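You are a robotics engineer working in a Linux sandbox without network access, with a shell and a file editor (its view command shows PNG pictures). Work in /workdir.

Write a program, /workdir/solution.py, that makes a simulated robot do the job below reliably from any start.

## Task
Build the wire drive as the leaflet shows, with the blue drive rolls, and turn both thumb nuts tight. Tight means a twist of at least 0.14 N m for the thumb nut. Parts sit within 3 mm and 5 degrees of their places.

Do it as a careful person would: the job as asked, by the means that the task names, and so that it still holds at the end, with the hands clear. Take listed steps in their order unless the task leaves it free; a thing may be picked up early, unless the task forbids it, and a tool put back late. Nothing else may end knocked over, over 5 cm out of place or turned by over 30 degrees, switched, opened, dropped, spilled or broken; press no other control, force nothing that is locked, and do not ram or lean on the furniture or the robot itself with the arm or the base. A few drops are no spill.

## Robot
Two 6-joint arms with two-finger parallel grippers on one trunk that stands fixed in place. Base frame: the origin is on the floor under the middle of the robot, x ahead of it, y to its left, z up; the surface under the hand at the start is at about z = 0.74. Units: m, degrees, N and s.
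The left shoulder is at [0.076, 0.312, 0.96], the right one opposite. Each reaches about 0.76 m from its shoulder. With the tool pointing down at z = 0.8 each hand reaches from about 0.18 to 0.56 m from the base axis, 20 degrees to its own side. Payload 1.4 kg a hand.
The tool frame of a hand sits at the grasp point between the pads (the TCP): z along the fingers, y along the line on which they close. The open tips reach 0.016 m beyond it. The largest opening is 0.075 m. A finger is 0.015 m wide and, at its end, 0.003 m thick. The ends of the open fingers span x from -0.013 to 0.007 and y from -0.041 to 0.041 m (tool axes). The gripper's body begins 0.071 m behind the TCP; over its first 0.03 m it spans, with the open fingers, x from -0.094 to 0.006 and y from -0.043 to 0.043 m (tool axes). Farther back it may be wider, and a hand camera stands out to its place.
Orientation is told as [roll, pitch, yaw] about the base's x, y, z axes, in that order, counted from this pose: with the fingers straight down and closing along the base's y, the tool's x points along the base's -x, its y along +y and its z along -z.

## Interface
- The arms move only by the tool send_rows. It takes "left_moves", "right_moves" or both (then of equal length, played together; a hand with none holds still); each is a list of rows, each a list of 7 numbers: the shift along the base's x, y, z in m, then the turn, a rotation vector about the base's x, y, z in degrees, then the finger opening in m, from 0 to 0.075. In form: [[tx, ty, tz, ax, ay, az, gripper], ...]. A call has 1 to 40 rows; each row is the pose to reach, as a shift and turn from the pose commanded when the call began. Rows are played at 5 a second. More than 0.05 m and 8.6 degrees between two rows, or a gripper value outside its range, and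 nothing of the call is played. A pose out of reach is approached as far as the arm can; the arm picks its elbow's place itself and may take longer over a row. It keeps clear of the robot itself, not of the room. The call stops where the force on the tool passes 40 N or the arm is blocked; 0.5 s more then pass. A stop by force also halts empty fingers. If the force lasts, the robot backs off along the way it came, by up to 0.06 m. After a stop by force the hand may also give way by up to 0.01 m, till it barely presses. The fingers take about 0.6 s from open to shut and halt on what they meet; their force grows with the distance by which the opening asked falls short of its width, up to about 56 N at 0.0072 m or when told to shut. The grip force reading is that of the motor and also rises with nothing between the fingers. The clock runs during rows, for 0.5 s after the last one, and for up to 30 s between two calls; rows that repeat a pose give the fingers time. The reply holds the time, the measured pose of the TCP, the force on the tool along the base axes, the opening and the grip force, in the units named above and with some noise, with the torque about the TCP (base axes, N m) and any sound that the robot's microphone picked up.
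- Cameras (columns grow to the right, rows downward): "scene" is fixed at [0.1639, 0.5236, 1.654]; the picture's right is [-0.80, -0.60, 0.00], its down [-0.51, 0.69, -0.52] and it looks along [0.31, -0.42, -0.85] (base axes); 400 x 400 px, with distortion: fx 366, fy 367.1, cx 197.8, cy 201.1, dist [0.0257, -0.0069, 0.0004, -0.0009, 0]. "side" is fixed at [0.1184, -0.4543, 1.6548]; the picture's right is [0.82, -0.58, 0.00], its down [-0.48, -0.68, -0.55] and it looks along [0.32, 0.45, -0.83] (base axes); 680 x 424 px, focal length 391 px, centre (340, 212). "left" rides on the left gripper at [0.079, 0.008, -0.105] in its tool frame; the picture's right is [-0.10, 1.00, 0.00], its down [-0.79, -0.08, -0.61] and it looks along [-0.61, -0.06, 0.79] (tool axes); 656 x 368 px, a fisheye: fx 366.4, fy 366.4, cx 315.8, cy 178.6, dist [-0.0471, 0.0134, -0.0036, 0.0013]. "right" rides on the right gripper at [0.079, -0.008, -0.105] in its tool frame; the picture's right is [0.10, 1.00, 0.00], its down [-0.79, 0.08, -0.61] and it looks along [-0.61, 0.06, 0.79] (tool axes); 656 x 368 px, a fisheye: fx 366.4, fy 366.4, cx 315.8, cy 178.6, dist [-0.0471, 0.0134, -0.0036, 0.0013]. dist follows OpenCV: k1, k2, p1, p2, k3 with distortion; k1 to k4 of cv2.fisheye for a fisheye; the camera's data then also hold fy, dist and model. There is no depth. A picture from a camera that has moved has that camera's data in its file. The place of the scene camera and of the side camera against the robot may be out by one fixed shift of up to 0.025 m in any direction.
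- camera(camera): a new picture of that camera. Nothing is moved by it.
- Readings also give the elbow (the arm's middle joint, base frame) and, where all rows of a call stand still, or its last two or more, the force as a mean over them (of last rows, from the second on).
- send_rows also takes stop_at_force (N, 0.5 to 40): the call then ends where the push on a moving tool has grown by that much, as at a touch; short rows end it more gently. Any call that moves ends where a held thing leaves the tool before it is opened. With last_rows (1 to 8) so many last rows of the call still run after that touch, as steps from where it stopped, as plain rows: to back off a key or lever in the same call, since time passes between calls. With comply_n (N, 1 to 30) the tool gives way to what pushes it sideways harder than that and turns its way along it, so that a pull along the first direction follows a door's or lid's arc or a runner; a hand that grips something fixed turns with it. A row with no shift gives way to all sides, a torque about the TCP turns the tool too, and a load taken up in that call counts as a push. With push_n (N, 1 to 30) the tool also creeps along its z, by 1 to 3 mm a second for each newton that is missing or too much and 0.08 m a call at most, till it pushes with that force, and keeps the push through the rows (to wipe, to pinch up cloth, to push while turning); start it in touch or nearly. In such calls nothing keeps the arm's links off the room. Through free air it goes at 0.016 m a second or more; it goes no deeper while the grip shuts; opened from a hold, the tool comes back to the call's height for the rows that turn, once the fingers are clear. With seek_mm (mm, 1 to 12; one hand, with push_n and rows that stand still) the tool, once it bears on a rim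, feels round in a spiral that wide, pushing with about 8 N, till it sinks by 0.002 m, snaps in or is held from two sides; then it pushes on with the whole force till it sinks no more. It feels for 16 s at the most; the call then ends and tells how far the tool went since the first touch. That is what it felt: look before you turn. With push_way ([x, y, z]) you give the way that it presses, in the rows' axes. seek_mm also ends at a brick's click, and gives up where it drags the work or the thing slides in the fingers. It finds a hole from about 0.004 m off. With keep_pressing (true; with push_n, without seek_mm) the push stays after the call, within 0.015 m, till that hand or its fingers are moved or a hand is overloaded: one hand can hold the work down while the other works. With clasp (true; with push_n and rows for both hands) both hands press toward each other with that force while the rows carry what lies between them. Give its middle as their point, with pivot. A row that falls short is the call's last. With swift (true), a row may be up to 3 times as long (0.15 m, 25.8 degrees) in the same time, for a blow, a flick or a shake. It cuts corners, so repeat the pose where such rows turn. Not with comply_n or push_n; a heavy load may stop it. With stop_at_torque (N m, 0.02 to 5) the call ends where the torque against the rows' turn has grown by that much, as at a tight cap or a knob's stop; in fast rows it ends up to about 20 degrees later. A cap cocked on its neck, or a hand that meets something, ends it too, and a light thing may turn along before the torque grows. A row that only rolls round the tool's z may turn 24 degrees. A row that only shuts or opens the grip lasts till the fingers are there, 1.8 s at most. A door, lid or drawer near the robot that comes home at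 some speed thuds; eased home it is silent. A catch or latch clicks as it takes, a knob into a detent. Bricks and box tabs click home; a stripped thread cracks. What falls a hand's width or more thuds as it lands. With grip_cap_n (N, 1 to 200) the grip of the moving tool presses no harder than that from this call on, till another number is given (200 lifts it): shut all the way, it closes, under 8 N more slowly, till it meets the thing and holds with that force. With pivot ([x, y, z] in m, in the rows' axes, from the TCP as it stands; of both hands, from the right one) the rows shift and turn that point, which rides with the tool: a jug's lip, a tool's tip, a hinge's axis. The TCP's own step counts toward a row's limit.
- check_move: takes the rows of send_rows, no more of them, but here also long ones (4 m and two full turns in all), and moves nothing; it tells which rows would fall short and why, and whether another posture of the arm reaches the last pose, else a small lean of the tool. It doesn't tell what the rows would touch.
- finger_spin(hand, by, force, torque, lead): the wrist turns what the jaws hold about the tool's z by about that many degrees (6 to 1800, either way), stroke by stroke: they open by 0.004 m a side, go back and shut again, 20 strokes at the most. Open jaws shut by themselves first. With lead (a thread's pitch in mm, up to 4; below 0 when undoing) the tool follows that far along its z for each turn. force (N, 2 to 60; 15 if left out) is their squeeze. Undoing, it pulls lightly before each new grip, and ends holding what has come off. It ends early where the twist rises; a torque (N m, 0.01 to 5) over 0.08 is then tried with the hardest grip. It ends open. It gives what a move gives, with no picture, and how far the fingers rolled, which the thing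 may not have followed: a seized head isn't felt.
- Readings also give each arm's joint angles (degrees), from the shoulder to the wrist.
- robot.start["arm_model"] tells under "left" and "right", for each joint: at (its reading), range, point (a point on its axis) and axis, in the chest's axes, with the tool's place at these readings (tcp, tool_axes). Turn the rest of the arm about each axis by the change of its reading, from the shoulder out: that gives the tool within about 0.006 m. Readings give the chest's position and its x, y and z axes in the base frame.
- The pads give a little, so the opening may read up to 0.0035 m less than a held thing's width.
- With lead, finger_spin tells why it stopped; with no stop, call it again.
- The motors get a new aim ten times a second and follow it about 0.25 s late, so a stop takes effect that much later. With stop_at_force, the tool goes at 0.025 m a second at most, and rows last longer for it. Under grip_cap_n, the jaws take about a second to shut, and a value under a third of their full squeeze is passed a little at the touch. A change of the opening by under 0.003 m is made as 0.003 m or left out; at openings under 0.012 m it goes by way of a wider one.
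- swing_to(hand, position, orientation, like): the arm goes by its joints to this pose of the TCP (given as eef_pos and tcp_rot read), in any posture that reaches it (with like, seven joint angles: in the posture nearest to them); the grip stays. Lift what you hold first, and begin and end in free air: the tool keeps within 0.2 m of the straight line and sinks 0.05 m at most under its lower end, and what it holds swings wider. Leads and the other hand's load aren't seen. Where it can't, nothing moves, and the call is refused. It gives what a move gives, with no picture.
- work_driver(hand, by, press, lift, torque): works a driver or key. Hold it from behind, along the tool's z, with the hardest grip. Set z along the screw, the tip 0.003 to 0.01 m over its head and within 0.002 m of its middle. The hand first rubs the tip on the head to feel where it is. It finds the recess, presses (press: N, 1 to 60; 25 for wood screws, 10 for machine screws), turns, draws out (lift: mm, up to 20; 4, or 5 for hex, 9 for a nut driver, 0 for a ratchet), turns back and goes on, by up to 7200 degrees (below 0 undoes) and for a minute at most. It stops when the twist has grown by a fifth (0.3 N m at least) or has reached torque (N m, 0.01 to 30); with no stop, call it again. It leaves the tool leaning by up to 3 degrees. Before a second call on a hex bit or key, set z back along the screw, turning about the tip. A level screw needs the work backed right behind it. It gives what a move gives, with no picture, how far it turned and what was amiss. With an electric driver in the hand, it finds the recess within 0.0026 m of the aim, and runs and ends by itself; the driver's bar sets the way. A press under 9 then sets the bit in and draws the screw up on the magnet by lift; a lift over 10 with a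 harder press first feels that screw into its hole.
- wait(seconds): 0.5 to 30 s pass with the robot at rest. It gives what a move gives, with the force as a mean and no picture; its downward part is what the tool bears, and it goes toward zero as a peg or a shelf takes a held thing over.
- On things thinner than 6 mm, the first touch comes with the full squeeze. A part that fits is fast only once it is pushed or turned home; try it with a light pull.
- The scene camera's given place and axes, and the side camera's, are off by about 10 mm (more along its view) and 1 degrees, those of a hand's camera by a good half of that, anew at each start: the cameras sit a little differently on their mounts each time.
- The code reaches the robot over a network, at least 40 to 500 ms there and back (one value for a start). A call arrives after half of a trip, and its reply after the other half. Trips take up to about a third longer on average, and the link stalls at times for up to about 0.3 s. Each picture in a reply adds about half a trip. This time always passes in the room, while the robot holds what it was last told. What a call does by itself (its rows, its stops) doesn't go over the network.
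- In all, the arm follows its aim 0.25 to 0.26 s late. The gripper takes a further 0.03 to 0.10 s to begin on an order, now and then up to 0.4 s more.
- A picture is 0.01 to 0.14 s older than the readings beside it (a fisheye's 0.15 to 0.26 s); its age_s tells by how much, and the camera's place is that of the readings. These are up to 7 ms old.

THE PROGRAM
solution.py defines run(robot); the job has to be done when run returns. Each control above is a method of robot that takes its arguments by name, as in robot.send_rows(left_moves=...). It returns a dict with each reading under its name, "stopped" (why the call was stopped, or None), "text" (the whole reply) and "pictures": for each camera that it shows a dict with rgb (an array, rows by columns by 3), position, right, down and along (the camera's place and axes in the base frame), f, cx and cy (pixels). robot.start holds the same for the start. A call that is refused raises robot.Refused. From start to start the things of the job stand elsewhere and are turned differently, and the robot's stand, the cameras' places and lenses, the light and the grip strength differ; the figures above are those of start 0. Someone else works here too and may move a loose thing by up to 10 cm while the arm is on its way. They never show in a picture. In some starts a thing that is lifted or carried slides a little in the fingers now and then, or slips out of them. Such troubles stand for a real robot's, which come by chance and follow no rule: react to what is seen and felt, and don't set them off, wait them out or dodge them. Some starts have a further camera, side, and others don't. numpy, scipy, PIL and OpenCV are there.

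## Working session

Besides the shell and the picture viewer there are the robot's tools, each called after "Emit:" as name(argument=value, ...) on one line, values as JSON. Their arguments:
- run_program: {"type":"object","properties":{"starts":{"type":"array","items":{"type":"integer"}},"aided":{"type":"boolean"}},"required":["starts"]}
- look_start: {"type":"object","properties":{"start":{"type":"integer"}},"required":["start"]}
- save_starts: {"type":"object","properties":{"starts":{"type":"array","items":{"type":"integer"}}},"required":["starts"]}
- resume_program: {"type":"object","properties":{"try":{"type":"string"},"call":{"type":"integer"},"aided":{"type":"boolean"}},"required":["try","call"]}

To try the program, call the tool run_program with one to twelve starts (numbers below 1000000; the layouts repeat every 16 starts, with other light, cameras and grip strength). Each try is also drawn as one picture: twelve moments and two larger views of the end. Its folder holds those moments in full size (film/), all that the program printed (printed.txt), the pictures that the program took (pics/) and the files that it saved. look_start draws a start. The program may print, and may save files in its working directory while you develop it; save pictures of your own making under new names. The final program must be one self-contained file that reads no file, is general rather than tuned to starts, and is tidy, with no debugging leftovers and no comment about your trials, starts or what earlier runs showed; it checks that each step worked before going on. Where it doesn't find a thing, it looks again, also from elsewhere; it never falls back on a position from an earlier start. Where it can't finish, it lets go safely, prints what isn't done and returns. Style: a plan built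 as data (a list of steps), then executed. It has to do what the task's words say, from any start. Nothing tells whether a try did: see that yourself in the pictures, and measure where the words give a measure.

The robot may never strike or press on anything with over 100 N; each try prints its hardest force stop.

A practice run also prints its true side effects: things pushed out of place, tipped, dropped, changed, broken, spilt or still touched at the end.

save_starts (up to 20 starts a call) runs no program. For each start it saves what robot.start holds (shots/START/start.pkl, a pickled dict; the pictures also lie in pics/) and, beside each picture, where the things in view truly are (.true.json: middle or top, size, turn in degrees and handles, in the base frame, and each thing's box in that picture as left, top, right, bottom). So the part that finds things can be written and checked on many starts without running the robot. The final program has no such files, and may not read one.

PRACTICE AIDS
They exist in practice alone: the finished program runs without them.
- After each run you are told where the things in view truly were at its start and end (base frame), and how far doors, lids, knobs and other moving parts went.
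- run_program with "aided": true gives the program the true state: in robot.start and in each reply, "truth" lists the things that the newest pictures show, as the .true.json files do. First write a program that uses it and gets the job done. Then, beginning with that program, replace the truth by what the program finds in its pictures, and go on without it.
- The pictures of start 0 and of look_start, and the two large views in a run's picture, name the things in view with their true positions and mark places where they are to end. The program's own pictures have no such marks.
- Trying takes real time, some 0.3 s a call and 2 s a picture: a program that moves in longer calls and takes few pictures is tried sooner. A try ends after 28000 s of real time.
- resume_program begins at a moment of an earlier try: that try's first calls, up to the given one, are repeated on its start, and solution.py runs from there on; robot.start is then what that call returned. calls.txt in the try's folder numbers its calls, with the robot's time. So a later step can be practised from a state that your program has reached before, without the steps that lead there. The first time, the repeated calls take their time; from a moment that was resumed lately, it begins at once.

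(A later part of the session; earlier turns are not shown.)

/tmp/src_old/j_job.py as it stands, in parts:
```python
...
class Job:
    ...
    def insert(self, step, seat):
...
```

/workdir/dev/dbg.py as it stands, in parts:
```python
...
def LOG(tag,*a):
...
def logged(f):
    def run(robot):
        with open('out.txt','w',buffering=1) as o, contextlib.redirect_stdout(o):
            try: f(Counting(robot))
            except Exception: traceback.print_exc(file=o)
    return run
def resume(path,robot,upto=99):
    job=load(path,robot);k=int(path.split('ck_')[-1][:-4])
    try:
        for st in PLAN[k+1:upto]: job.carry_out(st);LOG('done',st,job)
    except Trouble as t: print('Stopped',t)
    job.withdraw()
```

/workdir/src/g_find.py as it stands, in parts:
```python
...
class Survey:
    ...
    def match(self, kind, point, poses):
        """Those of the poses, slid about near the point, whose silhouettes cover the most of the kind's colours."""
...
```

```bash
cd /workdir; cat dev/lib.py dev/dbg.py dev/snap.py dev/st.py dev/x4.py; cat solution.py
```

```text
import glob,os,json,sys,pickle,time
_src=sorted(glob.glob('/workdir/src/*.py'))
for _f in _src: exec(compile(open(_f).read(),_f,'exec'))
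np.set_printoptions(precision=2,suppress=True,linewidth=170)
def loadpic(path):
    p=json.load(open(path+'.json'));p['rgb']=cv2.imread(path+'.png')[:,:,::-1].copy();return p
def loadview(path): return View(loadpic(path))
def draw(view,items,scale=2,crop=None,flip=True,gain=1.0):
    im=cv2.resize(np.clip(view.rgb[:,:,::-1]*float(gain),0,255).astype('uint8'),None,fx=scale,fy=scale,interpolation=cv2.INTER_CUBIC)
    cols=[(0,255,255),(255,0,255),(255,255,0),(0,0,255),(0,255,0)];allp=[]
    for i,(s,T) in enumerate(items):
        _,px,_,_=outline(view,s,T,[x for j,x in enumerate(items) if j!=i]);allp.append(px)
        for u,v in (px+0.5)*scale-0.5: 
            im[int(round(v)),int(round(u))]=cols[i%5]
            if scale>2: im[int(round(v)):int(round(v))+2,int(round(u)):int(round(u))+2]=cols[i%5]
    if crop:
        c=view.project(apply(items[0][1],items[0][0].centre))*scale;w,h=crop[0]*scale,crop[1]*scale
        im=cv2.getRectSubPix(im,(int(w),int(h)),(float(round(c[0]))+0.5,float(round(c[1]))+0.5))
    return im[::-1,::-1].copy() if flip and view.fisheye else im
def mont(path,ims,cols,labels=None):
    ims=[i.copy() for i in ims]
    if labels:
        for i,l in zip(ims,labels): cv2.putText(i,str(l),(3,13),0,0.45,(255,255,255),1)
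    h=max(i.shape[0] for i in ims);w=max(i.shape[1] for i in ims)
    ims=[np.pad(i,((0,h-i.shape[0]),(0,w-i.shape[1]),(0,0))) for i in ims]
    while len(ims)%cols: ims.append(np.zeros_like(ims[0]))
    cv2.imwrite(path,np.vstack([np.hstack(ims[i:i+cols]) for i in range(0,len(ims),cols)]))
def calibrate(make,P,free,obs,sigmas=(1.5,1,1,0.8,0.8),prior=None,poseprior=None):
    """obs: list of [view,place,others]; each has its own 6-dof pose. Fits the free dimension parameters."""
    P=dict(P);P0=dict(P)
    for sigma in sigmas:
        cache={};n=len(free)
        def shapes(v):
            a=getattr(v,'arg',())
            if a not in cache: cache[a]=make(P,*a),[make({**P,k:P[k]+1e-3},*a) for k in free]
            return cache[a]
        H=np.eye(n)/9.0;g=-np.array([P[k]-P0[k] for k in free])/9.0;keep=[]
        for k,w in (prior or {}).items(): i=free.index(k);H[i,i]+=w;g[i]-=w*(P[k]-P0[k])
        for o in obs:
            vs,T,others=o[:3];vs=vs if isinstance(vs,list) else [vs]
            A=np.zeros((6+n,6+n));b=np.zeros(6+n)
            for v in vs:
                S,Sd=shapes(v);pts,px,nr,sc=outline(v,S,T,others)
                if len(pts)<4: continue
                C=inv(v.frame)@T;eye=inv(C)[:3,3];allp,_=S.edges(eye)
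                d={tuple(p):i for i,p in enumerate(allp)};idx=[d[tuple(p)] for p in pts]
                off,w=v.candidates(px,nr,math.ceil(2.5*sigma));w=w*np.exp(-off**2/2/sigma**2);tot=w.sum(1);miss=(w*off).sum(1)/(tot+1e-9)
                tr=tot/(tot+0.15)*np.minimum(sc*S.step,5)/(12*sigma**2);seen=apply(C,pts)
                sl=np.stack([((v.pixels(seen+0.01*C[:3,k])-px)*nr).sum(1) for k in range(3)],1)*100
                cols=[]
                for s in Sd:
                    e=s.edges(eye)[0]
                    cols.append(((e[idx]-pts)*sl).sum(1)*1e3 if len(e)==len(allp) else np.zeros(len(pts)))
                J=np.hstack([sl,cross(pts,sl),np.array(cols).T]);A+=(J.T*tr)@J;b+=J.T@(tr*miss)
            A[:6,:6]+=belief(20,10) if poseprior is None else poseprior
            if len(o)>3: b[:6]-=poseprior@untwist(inv(o[3])@T)
            K=np.linalg.solve(A[:6,:6],np.c_[A[:6,6:],b[:6]]);H+=A[6:,6:]-A[6:,:6]@K[:,:n];g+=b[6:]-A[6:,:6]@K[:,n];keep.append(K)
        d=np.linalg.solve(H,g)
        for k,x in zip(free,d): P[k]+=x
        for o,K in zip(obs,keep): o[1]=o[1]@twist(K[:,n]-K[:,:n]@d)
    print(', '.join(f'{k}={P[k]:.2f}({s:.2f})' for k,s in zip(free,np.sqrt(np.diag(inv(H))))))
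    return P
def rpy(e): return turn('z',e[2])@turn('y',e[1])@turn('x',e[0])@DOWN
def toolpose(o,n): return pose(np.array(o[n+'_eef_pos'])*1000,rpy(o[n+'_tcp_rot']))
def startpkl(s): return pickle.load(open(f'/workdir/shots/{s}/start.pkl','rb'))
def mount_old(pic,tool,opening=75.0):
    """true camera pose in the tool frame"""
    v=View(pic);v.frame=inv(tool)@v.given;S=hand_shape(opening);best=None
    for dz in (-14,-7,0,7,14):
        T=pose(v.frame[:3,2]*dz)
        for sc,a,b in best_slides(v,S,T,(),50,2):
            f=fit([v],S,pose(T[:3,3]+(v.rays(b)-v.rays(a))*110),belief(7,0.35),expected=np.eye(4),sigmas=(4,3,2,1.4,1,0.8))
            if best is None or f.score>best.score: best=f
    return v.frame,inv(best.place)@v.frame,best.score
from t_way import *
import lib as L, contextlib, traceback
N=[0];CALLS=[0];NOW=[0];T0=time.time();JOB=[None]
def fmt(x): return ('%.2f'%x) if isinstance(x,(float,np.floating)) else str(x)
def d6(a,b): return untwist(inv(a)@b)/DEGREES
def snap(view,items,tag):
    N[0]+=1;cv2.imwrite('s%03d_%s.jpg'%(CALLS[0],tag),draw(view,items,2))
def LOG(tag,*a):
    T='[%d %.0fs]'%(CALLS[0],NOW[0])
    if tag=='spot':
        v,f,th,reach=a;print(T,'spot',th.kind.name,reach,fmt(f.score),d6(th.place,f.place));snap(v,[(th.kind.shape,f.place)],'spot')
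    elif tag=='sight':
        v,h,s,J=a;print(T,'sight',fmt(h.score),d6(v.tool@J.load.held,h.place),'slid',fmt(s.score),*(['SLID',d6(v.tool@J.load.held,s.place)] if s.score>h.score+0.05 else []),end=' ')
    elif tag=='plate':
        v,J=a;print('plate',d6(J.bench.plate,J.plate)[:3]);snap(v,[(J.load.kind.shape,v.tool@J.load.held)]+J.bench.assembly(J.plate),'sight')
    elif tag=='inspect':
        v,f,st,J=a;print(T,'INSPECT',st.label,fmt(f.score),d6(J.plate@st.seat,f.place));snap(v,[(st.kind.shape,f.place)]+J.bench.assembly(J.plate,J.bench.fitted[st.label]),'check')
    elif tag=='way':
        l,w=a;print(T,'WAY',l,w.thing.place[:2,3].round(),w.arm.side,fmt(w.cost),'tilt',w.grip.tilt,'closing',w.grip.closing,w.grip.floor,'' if w.final else 'RELAY %s'%w.end[:2,3].round())
    elif tag=='stock':
        B=a[0].bench;print(T,'STOCK',len(a[0].views),'views; plate',B.plate[:3,3],fmt(heading(B.plate)),'leaflet',B.leaflet[:3,3],fmt(heading(B.leaflet)),'bare',len(B.bare),'lost',[t.kind.name for t in B.loose if t.lost],'res',np.array([untwist(s@inv(m.true(ang,m.errors))@B.plate)/DEGREES for m,ang,s,w in B.sights]).std(0))
    elif tag=='done':
        st,J=a;i=PLAN.index(st);print(T,'DONE',i,st.action,st.label,'real %.0f cpu %.0f'%(time.time()-T0,time.process_time()));save(J,i)
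    else: print(T,tag,*map(fmt,a))
L.LOG=LOG
class Counting:
    def __init__(s,r): s._r=r
    def __getattr__(s,n):
        x=getattr(s._r,n)
        if n in('start','Refused'): return x
        def f(**k):
            CALLS[0]+=1;o=x(**k);NOW[0]=o.get('time_s',NOW[0])
            if o.get('stopped') or any(w in o['text'] for w in ('out of reach','ound','click','thud','crack')): print('   !!',CALLS[0],n,o.get('stopped'),[l for l in o['text'].split('\n') if not l.startswith(('left','right','chest','time','stopped'))])
            return o
        return f
def _named():
    d={n:o for n,o in vars(L).items() if isinstance(o,(Kind,Shape))}
    return d
def save(job,tag):
    ids={id(o):n for n,o in _named().items()}
    class P(pickle.Pickler):
        def persistent_id(s,o): return 'robot' if isinstance(o,Counting) else ids.get(id(o))
    for a in job.bench.arms: a.reply={k:v for k,v in a.reply.items() if k!='pictures'};a.lens._tensor=a.lens._maps=None
    with open('ck_%s.pkl'%tag,'wb') as f: P(f).dump((job,CALLS[0]))
def load(path,robot):
    nm=_named()
    class U(pickle.Unpickler):
        def persistent_load(s,n): return robot if n=='robot' else nm[n]
    job,CALLS[0]=U(open(path,'rb')).load();return job
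def logged(f):
    def run(robot):
        with open('out.txt','w',buffering=1) as o, contextlib.redirect_stdout(o):
            try: f(Counting(robot))
            except Exception: traceback.print_exc(file=o)
    return run
def resume(path,robot,upto=99):
    job=load(path,robot);k=int(path.split('ck_')[-1][:-4])
    try:
        for st in PLAN[k+1:upto]: job.carry_out(st);LOG('done',st,job)
    except Trouble as t: print('Stopped',t)
    job.withdraw()
import cv2,glob,sys,numpy as np
run,lo,hi=sys.argv[1],int(sys.argv[2]),int(sys.argv[3]);sc=float(sys.argv[4]) if len(sys.argv)>4 else 0.6
fs=[f for f in sorted(glob.glob(f'/workdir/runs/{run}/s*.jpg')) if lo<=int(f.split('/')[-1][1:].split('_')[0])<=hi]
ims=[]
for f in fs:
    i=cv2.resize(cv2.imread(f),None,fx=sc,fy=sc,interpolation=cv2.INTER_AREA);cv2.putText(i,f.split('/')[-1],(4,16),0,0.55,(255,255,255),2);ims.append(i)
c=max(1,int(1950//ims[0].shape[1]))
while len(ims)%c: ims.append(np.zeros_like(ims[0]))
cv2.imwrite('/workdir/v/a.png',np.vstack([np.hstack(ims[i:i+c]) for i in range(0,len(ims),c)]));print(len(fs))
import re,glob,sys,collections,numpy as np
np.set_printoptions(precision=1,suppress=True,linewidth=200)
def vec(s): return np.array([float(x) for x in re.findall(r'-?\d+\.?\d*',s)])
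D=collections.defaultdict(list);G=collections.defaultdict(list);F=collections.defaultdict(list)
for f in sorted(sum((glob.glob(f'/workdir/runs/{p}*/out.txt') for p in sys.argv[1:]),[])):
    s=f.split('start')[1].split('/')[0];cur=None
    for l in open(f):
        m=re.search(r'WAY (.*?) \[.*\] (left|right) .* tilt (-?\d+)',l)
        if m: lab=m[1];cur=[];D[lab].append((s,m[2][0],m[3],cur));first=True
        if 'at grasp' in l and first: G[lab].append(vec(l.split('grasp')[1]));first=False
        if 'felt from' in l: fr=vec(l.split('from')[1])
        if 'felt to' in l:
            v=vec(l.split('to')[1]);cur.append('%s(%.0f,%.0f>%.0f,%.0f)'%('+' if v[4]<v[1]-(2.4 if v[1]<7 else 4) else 'n' if v[1]==7.8 else '-',fr[0],fr[1],v[2],v[3]));F[lab].append(np.r_[fr[0]+2,fr[1]-v[0],fr[2]-v[1]-6])
        if 'pulled' in l: cur[-1]=('+' if vec(l.split('pulled')[1])[0]<10.8 else '-')+cur[-1][1:]
for k,v in D.items():
    print(k,'grasp',np.mean(G[k],0),np.std(G[k],0),'from',np.mean(F[k],0),np.std(F[k],0));print('    ',' | '.join('%s%s%s %s'%(s,a,t,''.join(c).replace('-0','0')) for s,a,t,c in v if c))
from dbg import *
def run(robot):
    J=Job(robot);B=J.bench;J.scout.take_stock(robot.start['pictures']);out=[]
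    def measure(a,T,name):
        for k in range(2):
            s=a.sag.copy();a.settle(shift(z=6*(1-2*k))@T,T);a.sag=s
            q=a.chain.solve(a.read);m=a.chain.solve(a.command)-q
            c=apply(a.tool@J.load.held,J.load.kind.shape.centre) if J.load else a.tool[:3,3]
            _,p,ax=a.chain.frames(q);jz=cross(ax,c-p)[:,2]
            out.append((name,a.side,q,m,jz));print(name,a.side,q.round(),m,jz.round())
    for kind in (LEFT_ARM,LARGE_GEAR,BLUE_ROLL,TENSIONER,SMALL_GEAR,MIDDLE_GUIDE,NUT):
        try:
            J.recover();J.scout.find_lost()
            th=[t for t in B.loose if t.kind is kind][0];c,a,g=holds(B,th,th.place,14)[0]
            J.take(Way(c,a,g,th,th.place));P=th.place
            Ts=[a.drawn_in(shift(z=60)@a.tool)]+([a.polar(20*a.outward,r,900,t) for r,t in ((340,0),(450,16),(560,32))] if kind is LEFT_ARM else [])
            for T in Ts: a.go(T);measure(a,T,kind.name)
            J.set_down(P)
            for T in Ts: a.go(T);measure(a,T,'-')
        except Trouble as t: print(t)
    pickle.dump(out,open('w.pkl','wb'));J.withdraw()
import sys; sys.path.insert(0,'/workdir/dev')
import dbg,x4
run=dbg.logged(x4.run)
```

```bash
cd /workdir; cat > dev/build.py <<'EOF'
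"""python3 dev/build.py [dev|final|resume ...] writes solution.py"""
import glob,sys,re,ast
mode=sys.argv[1]
if mode=='dev':
    src="import sys; sys.path.insert(0,'/workdir/dev')\nimport dbg\nrun=dbg.logged(dbg.L.run)\n"
elif mode=='resume':
    src="import sys; sys.path.insert(0,'/workdir/dev')\nimport dbg\nrun=dbg.logged(lambda r: dbg.resume('/workdir/runs/%s/ck_%s.pkl',r,%s))\n"%tuple(sys.argv[2:5])
elif mode=='x':
    src="import sys; sys.path.insert(0,'/workdir/dev')\nimport dbg,%s\nrun=dbg.logged(%s.run)\n"%(sys.argv[2],sys.argv[2])
else:
    src=''.join(open(f).read() for f in sorted(glob.glob('/workdir/src/*.py')))
    src=''.join(l for l in src.splitlines(True) if not re.match(r'\s*LOG\(',l))
    assert 'LOG' not in src
    ast.parse(src)
open(sys.argv[2] if mode=='to' else '/workdir/solution.py','w').write(src)
EOF
python3 dev/build.py final; wc solution.py; python3 -c "import solution"; git init -q . 2>/dev/null; printf 'runs\nshots\nv\npics\nstart0\n__pycache__\n*.pkl\n' > .gitignore; git add src dev/*.py .gitignore >/dev/null 2>&1; git -c user.name=a -c user.email=a@b commit -qm "state" ; git log --oneline | head -3; cat runs/030_start72/out.txt | cut -c1-220 | sed -n '/DONE 8/,$p' | head -150
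```

```text
 1847 11499 92516 solution.py
[289 796s] DONE 8 tighten right thumb nut real 1053 cpu 53
[289 796s] WAY middle guide [ 504. -270.] right 1.03 tilt 24 closing 180 20.0 
[291 801s] confirm middle guide 0.44 0.24 [-2.  2.]
[291 801s] confirm inlet guide 0.97 0.79 [-4.  0.]
[291 801s] confirm right pressure arm 0.91 0.31 [ 4. 10.]
[291 801s] spot middle guide 30 0.65 [12.01 -2.58 -9.71 -0.36 -4.81  0.55]
fit middle guide: the middle guide needs another grip
[291 801s] WAY middle guide [ 494. -276.] right 1.26 tilt 16 closing 180 25.0 
[293 806s] confirm inlet guide 0.98 0.77 [-2.  2.]
[293 806s] spot middle guide 30 0.68 [-0.08  1.69  0.6   0.22  0.02  3.21]
[295 811s] spot middle guide 0 0.00 [-0.  0.  0.  0.  0.  0.]
fit middle guide: the middle guide is not where it was seen
[299 820s] found middle guide 0.63 [ 504.45 -269.23  739.44] -133.70
[299 820s] WAY middle guide [ 504. -269.] right 1.04 tilt 24 closing 180 20.0 
[301 827s] confirm inlet guide 0.97 0.77 [-4.  0.]
[301 827s] confirm right pressure arm 0.93 0.30 [ 4. 10.]
[301 827s] spot middle guide 30 0.66 [12.13 -2.91 -9.76 -0.38 -4.81  0.6 ]
fit middle guide: the middle guide needs another grip
[301 827s] WAY middle guide [ 494. -276.] right 1.27 tilt 16 closing 180 25.0 
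[303 831s] confirm inlet guide 0.97 0.80 [-2.  2.]
[303 831s] spot middle guide 30 0.71 [0.21 1.33 0.5  0.23 0.03 1.04]
[305 837s] spot middle guide 0 0.00 [0. 0. 0. 0. 0. 0.]
fit middle guide: the middle guide is not where it was seen
[309 846s] found middle guide 0.63 [ 504.43 -269.79  739.71] -133.61
[309 846s] WAY middle guide [ 504. -270.] right 1.04 tilt 24 closing 180 20.0 
[311 852s] confirm middle guide 0.44 0.24 [-2.  2.]
[311 852s] confirm inlet guide 0.97 0.76 [-4.  0.]
[311 852s] confirm right pressure arm 0.92 0.32 [ 4. 10.]
[311 852s] spot middle guide 30 0.75 [12.35 -3.42 -9.42 -0.61 -4.52  0.76]
fit middle guide: the middle guide needs another grip
[311 852s] WAY middle guide [ 493. -276.] right 1.27 tilt 16 closing 180 25.0 
[313 856s] confirm inlet guide 0.98 0.75 [-2.  2.]
[313 856s] spot middle guide 30 0.67 [ 0.14  1.42  0.54  0.22  0.03 -1.07]
[315 862s] spot middle guide 0 0.00 [-0.  0.  0.  0.  0.  0.]
fit middle guide: the middle guide is not where it was seen
[319 870s] found middle guide 0.64 [ 504.88 -269.34  738.11] -133.30
[319 870s] WAY middle guide [ 505. -269.] right 1.04 tilt 24 closing 180 20.0 
[321 876s] confirm inlet guide 0.97 0.77 [-4.  0.]
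[321 876s] confirm right pressure arm 0.94 0.35 [ 4. 10.]
[321 876s] spot middle guide 30 0.64 [-4.72 -4.23 -1.73 -0.83  0.48  2.85]
[323 882s] spot middle guide 0 0.66 [-0.78  1.34  0.33 -0.03 -0.01  0.42]
[323 882s] at grasp [ 0.01  1.25 -1.86]
[325 887s] spot middle guide 0 0.71 [ 0.15  0.63  0.3  -0.01  0.   -0.65]
[325 887s] at grasp [-0.28  0.18  1.02]
[326 889s] closed 13.40 13.80
[328 894s] sight 0.53 [ 2.31 -0.34  1.    0.03 -0.78 -0.1 ] slid 0.60 SLID [ 3.55 -0.35  2.2   0.07  2.51 -0.12] plate [ 0.87 -0.68 -0.22]
[330 897s] sight 0.65 [ 0.17 -0.04  0.33 -0.09 -0.15 -0.06] slid 0.66 plate [-0.5  -1.9  -0.15]
[331 901s] felt from [-2.54  0.42 10.59]
[332 906s] felt to 0 6.50 [ 0.67 -0.11  4.55]
[334 909s] sight 0.50 [-0.53 -0.24 -0.31 -0.07 -0.02  0.04] slid 0.55 plate [ 0.04 -1.12  0.16]
[335 913s] felt from [-2.28 -0.26 11.83]
[336 918s] felt to 0 6.50 [0.83 0.09 3.61]
[338 921s] sight 0.51 [ 0.1   0.04 -0.13 -0.01 -0.1  -0.05] slid 0.51 plate [ 0.61 -0.48  0.22]
[339 925s] felt from [-2.6   0.38 11.19]
[340 930s] felt to 1 6.50 [0.78 2.62 3.4 ]
[342 933s] sight 0.57 [-0.06 -0.13 -0.19 -0.13 -0.18 -0.02] slid 0.61 plate [ 0.48 -0.85  0.17]
[343 937s] felt from [-2.13 -1.29 11.72]
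[344 943s] felt to -1 6.50 [0.35 0.15 4.42]
[346 945s] sight 0.54 [ 0.75  0.17  0.46 -0.08 -0.03  0.05] slid 0.55 plate [-0.29 -1.61  0.2 ]
[347 950s] felt from [-2.94 -0.39 11.45]
[348 955s] felt to 0 6.50 [0.49 0.17 2.76]
[350 958s] sight 0.45 [-0.58  0.03 -0.07  0.14  0.29 -0.  ] slid 0.45 plate [ 0.47 -0.91  0.4 ]
[351 962s] felt from [-2.24  1.78 11.81]
[352 967s] felt to 2 6.50 [0.7  1.74 3.31]
[354 969s] sight 0.52 [-0.2  -0.19 -0.29  0.03 -0.16 -0.03] slid 0.54 plate [ 0.49 -0.59  0.44]
[355 974s] felt from [-2.17 -1.57 12.75]
[356 979s] felt to -2 6.50 [ 0.38 -0.5   4.08]
fit middle guide: the middle guide did not go in
Stopped: gave up after 7 tries
[358 984s] sight 0.72 [0.17 0.47 0.04 0.1  0.17 0.08] slid 0.72 plate [ 1.04 -0.74 -0.54]
[360 992s] lower [ 0.04 -0.44 -0.55  0.07  0.08  0.1 ]
Not done: fit middle guide, fit inlet guide, fit left pressure arm, fit right pressure arm, fit left tensioner, fit right tensionerbash: git: command not found
bash: git: command not found
```

```bash
cd /workdir; mkdir -p bak; cp -r src bak/src_0; python3 dev/snap.py 030_start72 291 296 0.7
```

```text
3
```

View /workdir/v/a.png

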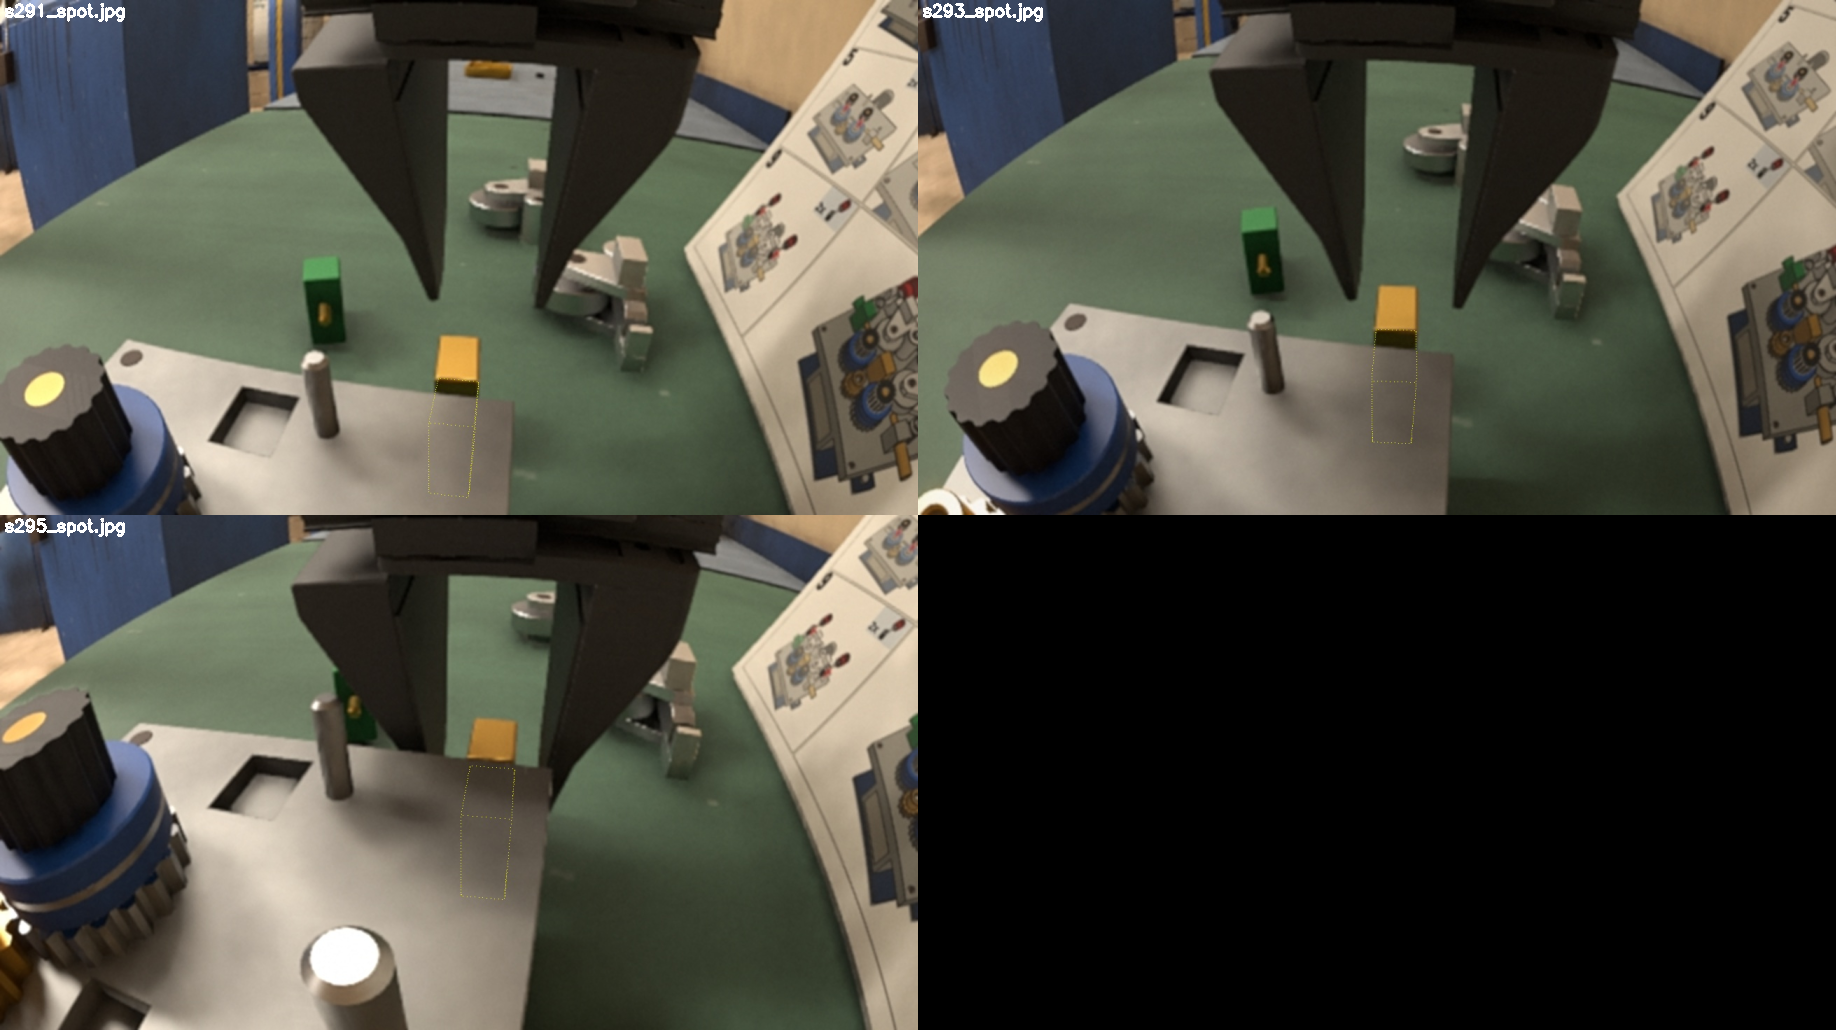

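```bash
cd /workdir; grep -l "seek_mm\|push_n" dev/*.py runs/*/solution.py 2>/dev/null; grep -l "seek_mm" runs/*/calls.txt | head; ls runs | cut -c1-3 | uniq | tr '\n' ' '; python3 dev/st.py 029 030
```

```text
runs/012_start1/solution.py
002 003 004 005 006 007 008 009 010 011 012 013 014 015 016 017 018 019 020 021 022 023 024 025 027 028 029 030 031 small gear grasp [-1.  -0.8 -1.4] [0.9 0.8 0.8] from [-1.   0.4 -1.1] [1.  0.5 1.9]
     48l16 +(-2,0>1,0) | 50l16 +(-3,0>1,1) | 52l16 +(-3,2>1,1) | 49l16 +(-1,1>1,-1) | 51l16 +(-3,0>1,1) | 53l16 +(-4,0>1,0) | 54l16 +(-5,0>1,1) | 55l16 +(-2,0>1,-1) | 57l16 +(-2,0>1,1) | 61l16 +(-4,0>1,-1) | 72r8 +(-2,1>0,0)
left large gear grasp [-0.7 -0.1 -1. ] [0.7 1.  0.5] from [-2.   0.  -2.4] [0.6 0.7 1.1]
     48l16 +(-3,1>0,0) | 50l16 +(-3,-1>1,1) | 52r16 +(-4,0>-1,0) | 49l16 +(-4,0>0,0) | 51l16 +(-4,0>0,1) | 53l16 +(-5,-1>1,0) | 54l16 +(-5,1>0,1) | 55l16 +(-4,1>0,1) | 57l16 +(-5,0>0,1) | 61l16 +(-4,0>-1,1) | 72r8 +(-4,0>-1,0)
right large gear grasp [-1.1  0.7 -1.2] [0.8 1.  0.8] from [-2.   0.1 -3.1] [1.3 0.5 1.6]
     48l16 +(-5,0>0,1) | 50l16 +(-4,0>-1,1) | 52l24 +(-5,0>0,0) | 49l32 +(-5,0>-3,1) | 51l16 +(-4,0>-1,1) | 53l16 +(-1,1>0,0) | 54l16 +(-4,0>0,1) | 55l16 +(-3,1>0,1) | 57l16 +(-4,-1>0,1) | 61l16 +(-5,0>-1,0) | 72r24 +(-5,0>-3,-1)
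left blue roll grasp [-0.8 -0.2 -0.8] [1.  1.4 0.9] from [-1.9 -0.3 -2.8] [1.4 0.7 2.1]
     48l16 +(-4,-2>1,0) | 50r24 +(-5,0>0,-1) | 52r16 -(-1,0>1,0)+(-4,0>0,0) | 49r24 +(-5,1>0,-1) | 51r24 +(-6,-1>0,-1) | 53r24 +(-6,0>1,0) | 54l16 +(-4,0>0,-1) | 55l16 +(-4,0>1,0) | 57r24 -(-4,0>2,1)+(-4,-1>1,0) | 61l16 +(-2,0>1,0) | 72r8 +(-2,0>1,0)
right blue roll grasp [-1.3  0.6 -1.2] [1.1 1.  1.1] from [-0.7 -0.3 -1.8] [1.8 0.7 2.3]
     48r24 -(-4,1>2,0)+(-5,-1>0,0) | 50r24 -(-4,-1>2,0)+(-4,0>1,1) | 52r16 -(-3,0>2,1)+(-4,1>2,0) | 49r40 -(-3,0>4,0)+(-4,0>-1,0) | 51r16 -(-4,0>1,0)-(-6,-1>1,0)+(-4,1>0,0) | 53r16 +(-2,1>1,-1) | 54r16 +(-4,-1>1,0) | 55r16 +(-4,-1>0,0) | 57r16 +(-4,-1>1,0) | 61r24 -(0,-1>2,1)-(-1,-2>3,0)-(0,0>3,1)-(0,-1>3,0)-(0,0>2,0)-(0,1>2,2)-(-1,-2>2,-1) | 61l16 +(-3,0>1,0) | 72r-8 +(-1,0>0,0)
left thumb nut grasp [-1.4 -0.1 -0.4] [1.5 1.3 0.8] from [-7.8 -0.6 -3.2] [13.8  0.7  3.3]
     48l24 -(-2,0>6,0)+(-1,0>-1,1) | 50r24 +(-1,-1>-1,-1) | 52r16 +(-2,0>0,-1) | 49r24 +(-2,-1>-1,-1) | 51r24 +(-2,-2>-1,-1) | 53r24 +(0,-1>-1,-1) | 54r24 +(-2,-1>-1,-1) | 55r24 +(-2,-1>-1,-2) | 57r24 +(-2,-2>-1,-1) | 61r24 -(-3,-1>-3,0)-(-10,0>-9,1)-(-23,1>-13,1)-(-23,-1>-14,-1)-(-26,-1>-14,0)-(-45,1>-39,2)-(-39,-2>-36,-3) | 61l16 +(-1,-1>0,0) | 72r0 +(-2,0>1,0)
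right thumb nut grasp [-2.4  0.9 -1.6] [2.3 2.  1.3] from [ 0.3 -0.2 -1.8] [1.9 1.4 1.8]
     48r24 +(0,-2>0,-2) | 50r24 +(-1,0>-1,0) | 52r24 -(-3,-1>1,0)+(-2,0>0,0) | 49r16 +(-1,-1>-1,-1) | 51r16 +(-3,0>-1,-1) | 53r32 -(-4,3>2,4)+(-4,3>-1,1) | 54r16 +(-3,-1>0,-1) | 55r16 +(-2,-2>-1,-1) | 57r40 +(-4,0>1,0) | 61r32 +(3,-1>3,0) | 72r-8 +(-1,-1>2,0)
middle guide grasp [-0.5  1.  -0.9] [1.4 1.4 1.2] from [-0.6 -0.2 -1.9] [0.8 0.7 1.6]
     48l24 -(-5,-2>4,-2)+(-4,-1>1,-1) | 50l24 +(-2,-1>1,-1) | 52r24 +(-3,0>1,0) | 49l24 +(-3,0>1,0) | 51l24 +(-2,1>1,0) | 53l24 +(-3,0>1,-1) | 54l24 +(-2,0>1,0) | 55l24 +(-1,0>1,-1) | 57l24 -(-2,0>3,0)+(-3,0>1,0) | 61l24 +(-3,1>1,0) | 72r24 -(-3,0>1,0)+(-2,0>1,0)+(-3,0>1,3)-(-2,-1>0,0)+(-3,0>0,0)+(-2,2>1,2)+(-2,-2>0,0)
inlet guide grasp [-0.9  0.6 -1.7] [1.7 1.8 3.7] from [-0.2  0.1 -0.9] [1.1 0.6 1.6]
     48l0 +(-3,1>1,1)+(-1,1>1,0) | 50l0 +(-2,0>1,2) | 52l16 +(-3,-1>2,0) | 49l16 -(-2,-1>1,1)+(-3,0>0,0)+(-3,2>1,0)+(-1,-1>0,0)-(-1,0>1,0)+(-4,2>0,1)-(-2,-1>0,-1) | 49l16 +(-2,1>0,1) | 51l16 +(-3,1>0,1) | 53l24 +(-1,0>0,0) | 54l16 -(-2,1>5,-1)+(-3,0>0,0) | 55l16 -(-3,0>4,0)-(-1,-1>4,-1)-(-4,1>4,1)-(-2,-1>3,0)-(-3,1>4,0)-(-2,1>3,2)-(-2,-2>3,-2) | 55l16 +(0,1>0,1)+(-1,1>0,0)+(-3,1>0,1)-(-3,-1>4,-2)+(-1,-1>1,0)+(-2,2>1,2)-(-4,-2>4,-2) | 55l16 +(0,0>1,0) | 57l0 -(-1,0>3,-1)+(-2,0>1,0) | 61l16 +(-3,0>0,1)+(-1,0>0,0)+(-4,2>0,-1) | 61l16 -(-2,0>3,1)+(-3,0>1,1)
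left pressure arm grasp [-0.7  1.7 -1.3] [1.7 1.3 1.5] from [-6.1  0.7 -7.2] [3.8 2.1 4.5]
     48l24 -(-7,-2>2,-2)+(-6,-1>1,0) | 50l24 +(-4,0>0,-1) | 52l32 +(-4,1>0,1) | 49l24 +(-7,-1>0,1) | 51l40 +(-13,4>-13,5) | 54l32 +(-14,3>-13,4) | 55l32 +(-14,4>-14,4) | 57l24 +(-7,-1>0,1) | 61l24 +(-6,0>1,0)
right pressure arm grasp [-0.9  0.7 -0.8] [1.8 0.8 1.8] from [-3.9 -0.  -5. ] [1.4 1.  0.9]
     48l32 +(-5,-2>0,1) | 50l32 +(-5,1>1,1) | 52l46 +(-4,1>-1,-2) | 49l32 +(-7,0>0,-1) | 57l32 +(-8,1>0,1) | 61l32 +(-7,0>0,-1)
left tensioner grasp [-1.7  0.  -1.8] [1.8 1.4 1.7] from [-1.6 -0.4 -2.7] [0.6 0.5 1.2]
     48l24 +(-4,-1>-1,-1) | 50l24 +(-3,0>-1,-1) | 52r24 +(-4,0>0,0) | 49l24 +(-4,0>-1,0) | 57l24 +(-3,-1>0,-1) | 61l24 +(-4,0>-1,-1)
right tensioner grasp [-1.5  0.7 -1.3] [1.7 0.6 0.8] from [-2.2 -0.4 -3.8] [1.2 0.4 1.2]
     48r32 +(-4,-1>-1,0) | 52r46 +(-4,0>-3,-1) | 49r24 +(-2,-1>-1,0) | 57r24 +(-6,0>-2,1)
```

```bash
cd /workdir; cat runs/030_start61/out.txt | cut -c1-200 | sed -n '/DONE 12/,$p' | head -80
```

```text
[525 1268s] DONE 12 fit right pressure arm real 1838 cpu 112
[525 1268s] WAY left tensioner [541. -63.] right 4.10 tilt 40 closing 165 15.7 RELAY [356. -76.]
[528 1285s] confirm tensioner 0.96 0.59 [14. 12.]
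fit left tensioner: something has been moved
[532 1298s] found tensioner 0.43 [542.16 -64.12 736.58] -81.03
[532 1298s] WAY left tensioner [542. -64.] right 3.67 tilt 40 closing 150 11.0 RELAY [356. -76.]
[534 1310s] confirm tensioner 0.99 0.63 [12.  8.]
[534 1310s] spot tensioner 30 0.35 [ 2.9   6.16  6.06  1.67  1.07 -2.25]
[536 1315s] spot tensioner 0 0.35 [ 2.01 -0.16  0.89 -0.54  0.02  1.56]
[536 1315s] at grasp [-0.76  1.17  1.17]
[537 1316s] closed 15.90 16.20
[539 1322s] sight 0.51 [ 0.09 -0.22  0.95 -0.15  0.3   3.5 ] slid 0.51 plate [ 1.34 -0.24 -0.48]
[541 1329s] lower [-0.16  1.4  -4.11  0.22  0.24 -0.31]
[544 1333s] WAY left tensioner [358. -77.] left 2.97 tilt 24 closing 90 15.7 
[547 1346s] confirm tensioner 1.00 0.65 [0. 0.]
[547 1346s] spot tensioner 30 0.55 [-0.27 -2.79  1.15 -0.05  0.03 -0.46]
[549 1350s] spot tensioner 0 0.51 [-1.08  0.47  0.06  0.03 -0.05  0.24]
[549 1350s] at grasp [-0.91 -1.1  -2.12]
[551 1354s] spot tensioner 0 0.49 [-0.55  0.21 -0.16  0.04 -0.02  0.  ]
[551 1354s] at grasp [ 0.05 -0.7  -0.66]
[552 1355s] closed 15.70 16.20
[554 1361s] sight 0.53 [-0.14  0.09  0.12 -0.39  0.08  0.18] slid 0.54 plate [-1.97  1.08 -0.48]
[556 1364s] sight 0.50 [-0.06 -0.27  0.11  0.04  0.15  0.03] slid 0.50 plate [-2.46  1.32 -0.41]
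[557 1367s] felt from [-3.76 -0.12 23.58]
[558 1372s] felt to 0 21.00 [-0.83 -1.3   9.67]
[559 1376s] lower [ 0.95 -1.3   0.66 -0.17 -0.06 -0.13]
[560 1376s] sight 0.34 [ 0.17  0.05 -0.28 -0.06 -0.2   0.35] slid 0.42 SLID [ 0.02 -0.93 -4.31  4.33  0.    0.34] plate [-1.47  0.88 -0.58]
[560 1376s] pushed [-0.04 -1.93 -3.55  4.26 -0.14  0.32]
[564 1381s] INSPECT left tensioner 0.50 [-0.   -0.21  0.53 -0.02  0.03  0.16]
[564 1381s] DONE 13 fit left tensioner real 1973 cpu 135
[564 1381s] WAY right tensioner [ 718. -215.] right 3.59 tilt 52 closing 105 11.0 RELAY [317. -28.]
[567 1393s] confirm tensioner 0.97 0.45 [ 8. 12.]
[567 1393s] spot tensioner 30 0.49 [-14.54   7.92   0.31  -0.38   1.44   1.14]
[569 1398s] spot tensioner 0 0.17 [-0.06 -0.01  0.15 -0.03  0.01 -0.65]
fit right tensioner: the tensioner is not where it was seen
[573 1405s] found tensioner 0.48 [ 721.58 -203.08  735.56] -99.84
[573 1405s] WAY right tensioner [ 722. -203.] right 3.67 tilt 52 closing 105 11.0 RELAY [317. -28.]
[575 1413s] confirm tensioner 0.96 0.46 [32.  2.]
fit right tensioner: something has been moved
[579 1420s] found tensioner 0.51 [ 720.9  -203.93  735.31] -100.08
[579 1420s] WAY right tensioner [ 721. -204.] right 3.66 tilt 52 closing 105 11.0 RELAY [317. -28.]
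[581 1427s] confirm tensioner 0.97 0.46 [32.  4.]
fit right tensioner: something has been moved
[585 1434s] found tensioner 0.49 [ 720.9  -203.54  735.3 ] -99.94
[585 1434s] WAY right tensioner [ 721. -204.] right 3.66 tilt 52 closing 105 11.0 RELAY [317. -28.]
[587 1442s] confirm tensioner 0.97 0.46 [32.  4.]
fit right tensioner: something has been moved
[591 1448s] found tensioner 0.52 [ 721.19 -204.18  735.46] -100.15
[591 1448s] WAY right tensioner [ 721. -204.] right 3.67 tilt 52 closing 105 11.0 RELAY [317. -28.]
[593 1456s] confirm tensioner 0.97 0.45 [32.  4.]
fit right tensioner: something has been moved
[597 1463s] found tensioner 0.48 [ 720.88 -203.87  735.29] -99.93
[597 1463s] WAY right tensioner [ 721. -204.] right 3.66 tilt 52 closing 105 11.0 RELAY [317. -28.]
[599 1470s] confirm tensioner 0.99 0.44 [30.  4.]
fit right tensioner: something has been moved
[603 1477s] found tensioner 0.48 [ 721.59 -203.8   735.6 ] -100.00
[603 1477s] WAY right tensioner [ 722. -204.] right 3.67 tilt 52 closing 105 11.0 RELAY [317. -28.]
[605 1485s] confirm tensioner 0.95 0.46 [32.  4.]
fit right tensioner: something has been moved
Stopped: gave up after 7 tries
Not done: fit right tensioner
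```

```bash
cd /workdir; cat runs/012_start1/solution.py | head -60; cat runs/012_start1/printed.txt | head -60 | cut -c1-400; python3 dev/snap.py 030_start61 560 570 0.7
```

```text
import sys; sys.path.insert(0,'/workdir/dev')
from x1 import *
@logged
def run(robot):
    B=calibrate_all(robot);B.loose=truth_of(1);A=B.arms[0];c=A.chain
    for tilt in (0,16,32):
        R=pointing(-30,tilt);T=pose(apply(B.plate,(-55,-42,0))-apply(R,(7,0,16)),R)
        A.go(up(A.aim,900),up(T,870),shift(0,0,10)@T,opening=10)
        for dz in (-4,-10,-16,-22):
            A.play(A.way(shift(0,0,dz)@T,step=4)+[shift(0,0,dz)@T]*3)
            v=A.look();p=fit([v],PLATE,B.plate,belief(2,0.3))
            print(tilt,dz,'tips',apply(inv(p.place)@A.tool,[(7,5,16),(7,-5,16),(-3,5,16),(-3,-5,16)])[:,2],'plate',d6(B.plate,p.place),'lead',c.solve(A.command)-c.solve(A.read),A.reply['left_mean force'],A.reply['left_moment'])
    A.go(up(A.aim,900))
    k,seat=SEATS[0];entry=14.5;k.floors=(11.5,)
    w,th=min(((w[0],t) for t in B.loose if t.kind is k for w in [B.carries(t,B.plate@seat)] if w),key=lambda x:x[0][0]);arm=w[1]
    held,goal=pick(B,th,w);seat=inv(B.plate)@goal;T=goal@inv(held)
    held,plate=hover(B,arm,k,held,goal,30,extra=(up(arm.aim,TRAVEL_HEIGHT),up(T,TRAVEL_HEIGHT)))
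    for r in (0,1.5,2.5,3.5):
      for a in (0,90,180,270):
        off=shift(r*math.cos(math.radians(a)),r*math.sin(math.radians(a)),0)
        held,plate=hover(B,arm,k,held,off@plate@seat,entry+8)
        T=off@plate@seat@inv(held)
        lower(arm,arm.aim,shift(0,0,entry+0)@T,5,1.4,(0,));e=(arm.tool@held)[:3,3]-(plate@seat)[:3,3]
        here=arm.aim
        arm.play([here]*10,np.r_[1.4*(-1.0)**np.arange(8),0,0],push_n=6,push_way=[0,0,-1])
        print('TRY',r,a,'before',e,'after',(arm.tool@held)[:3,3]-(plate@seat)[:3,3],arm.force,arm.reply['stopped'],arm.reply['text'][:200] if a==0 else '')
        arm.command=arm.read;arm.go(shift(0,0,25)@arm.aim,step=8)
4
```

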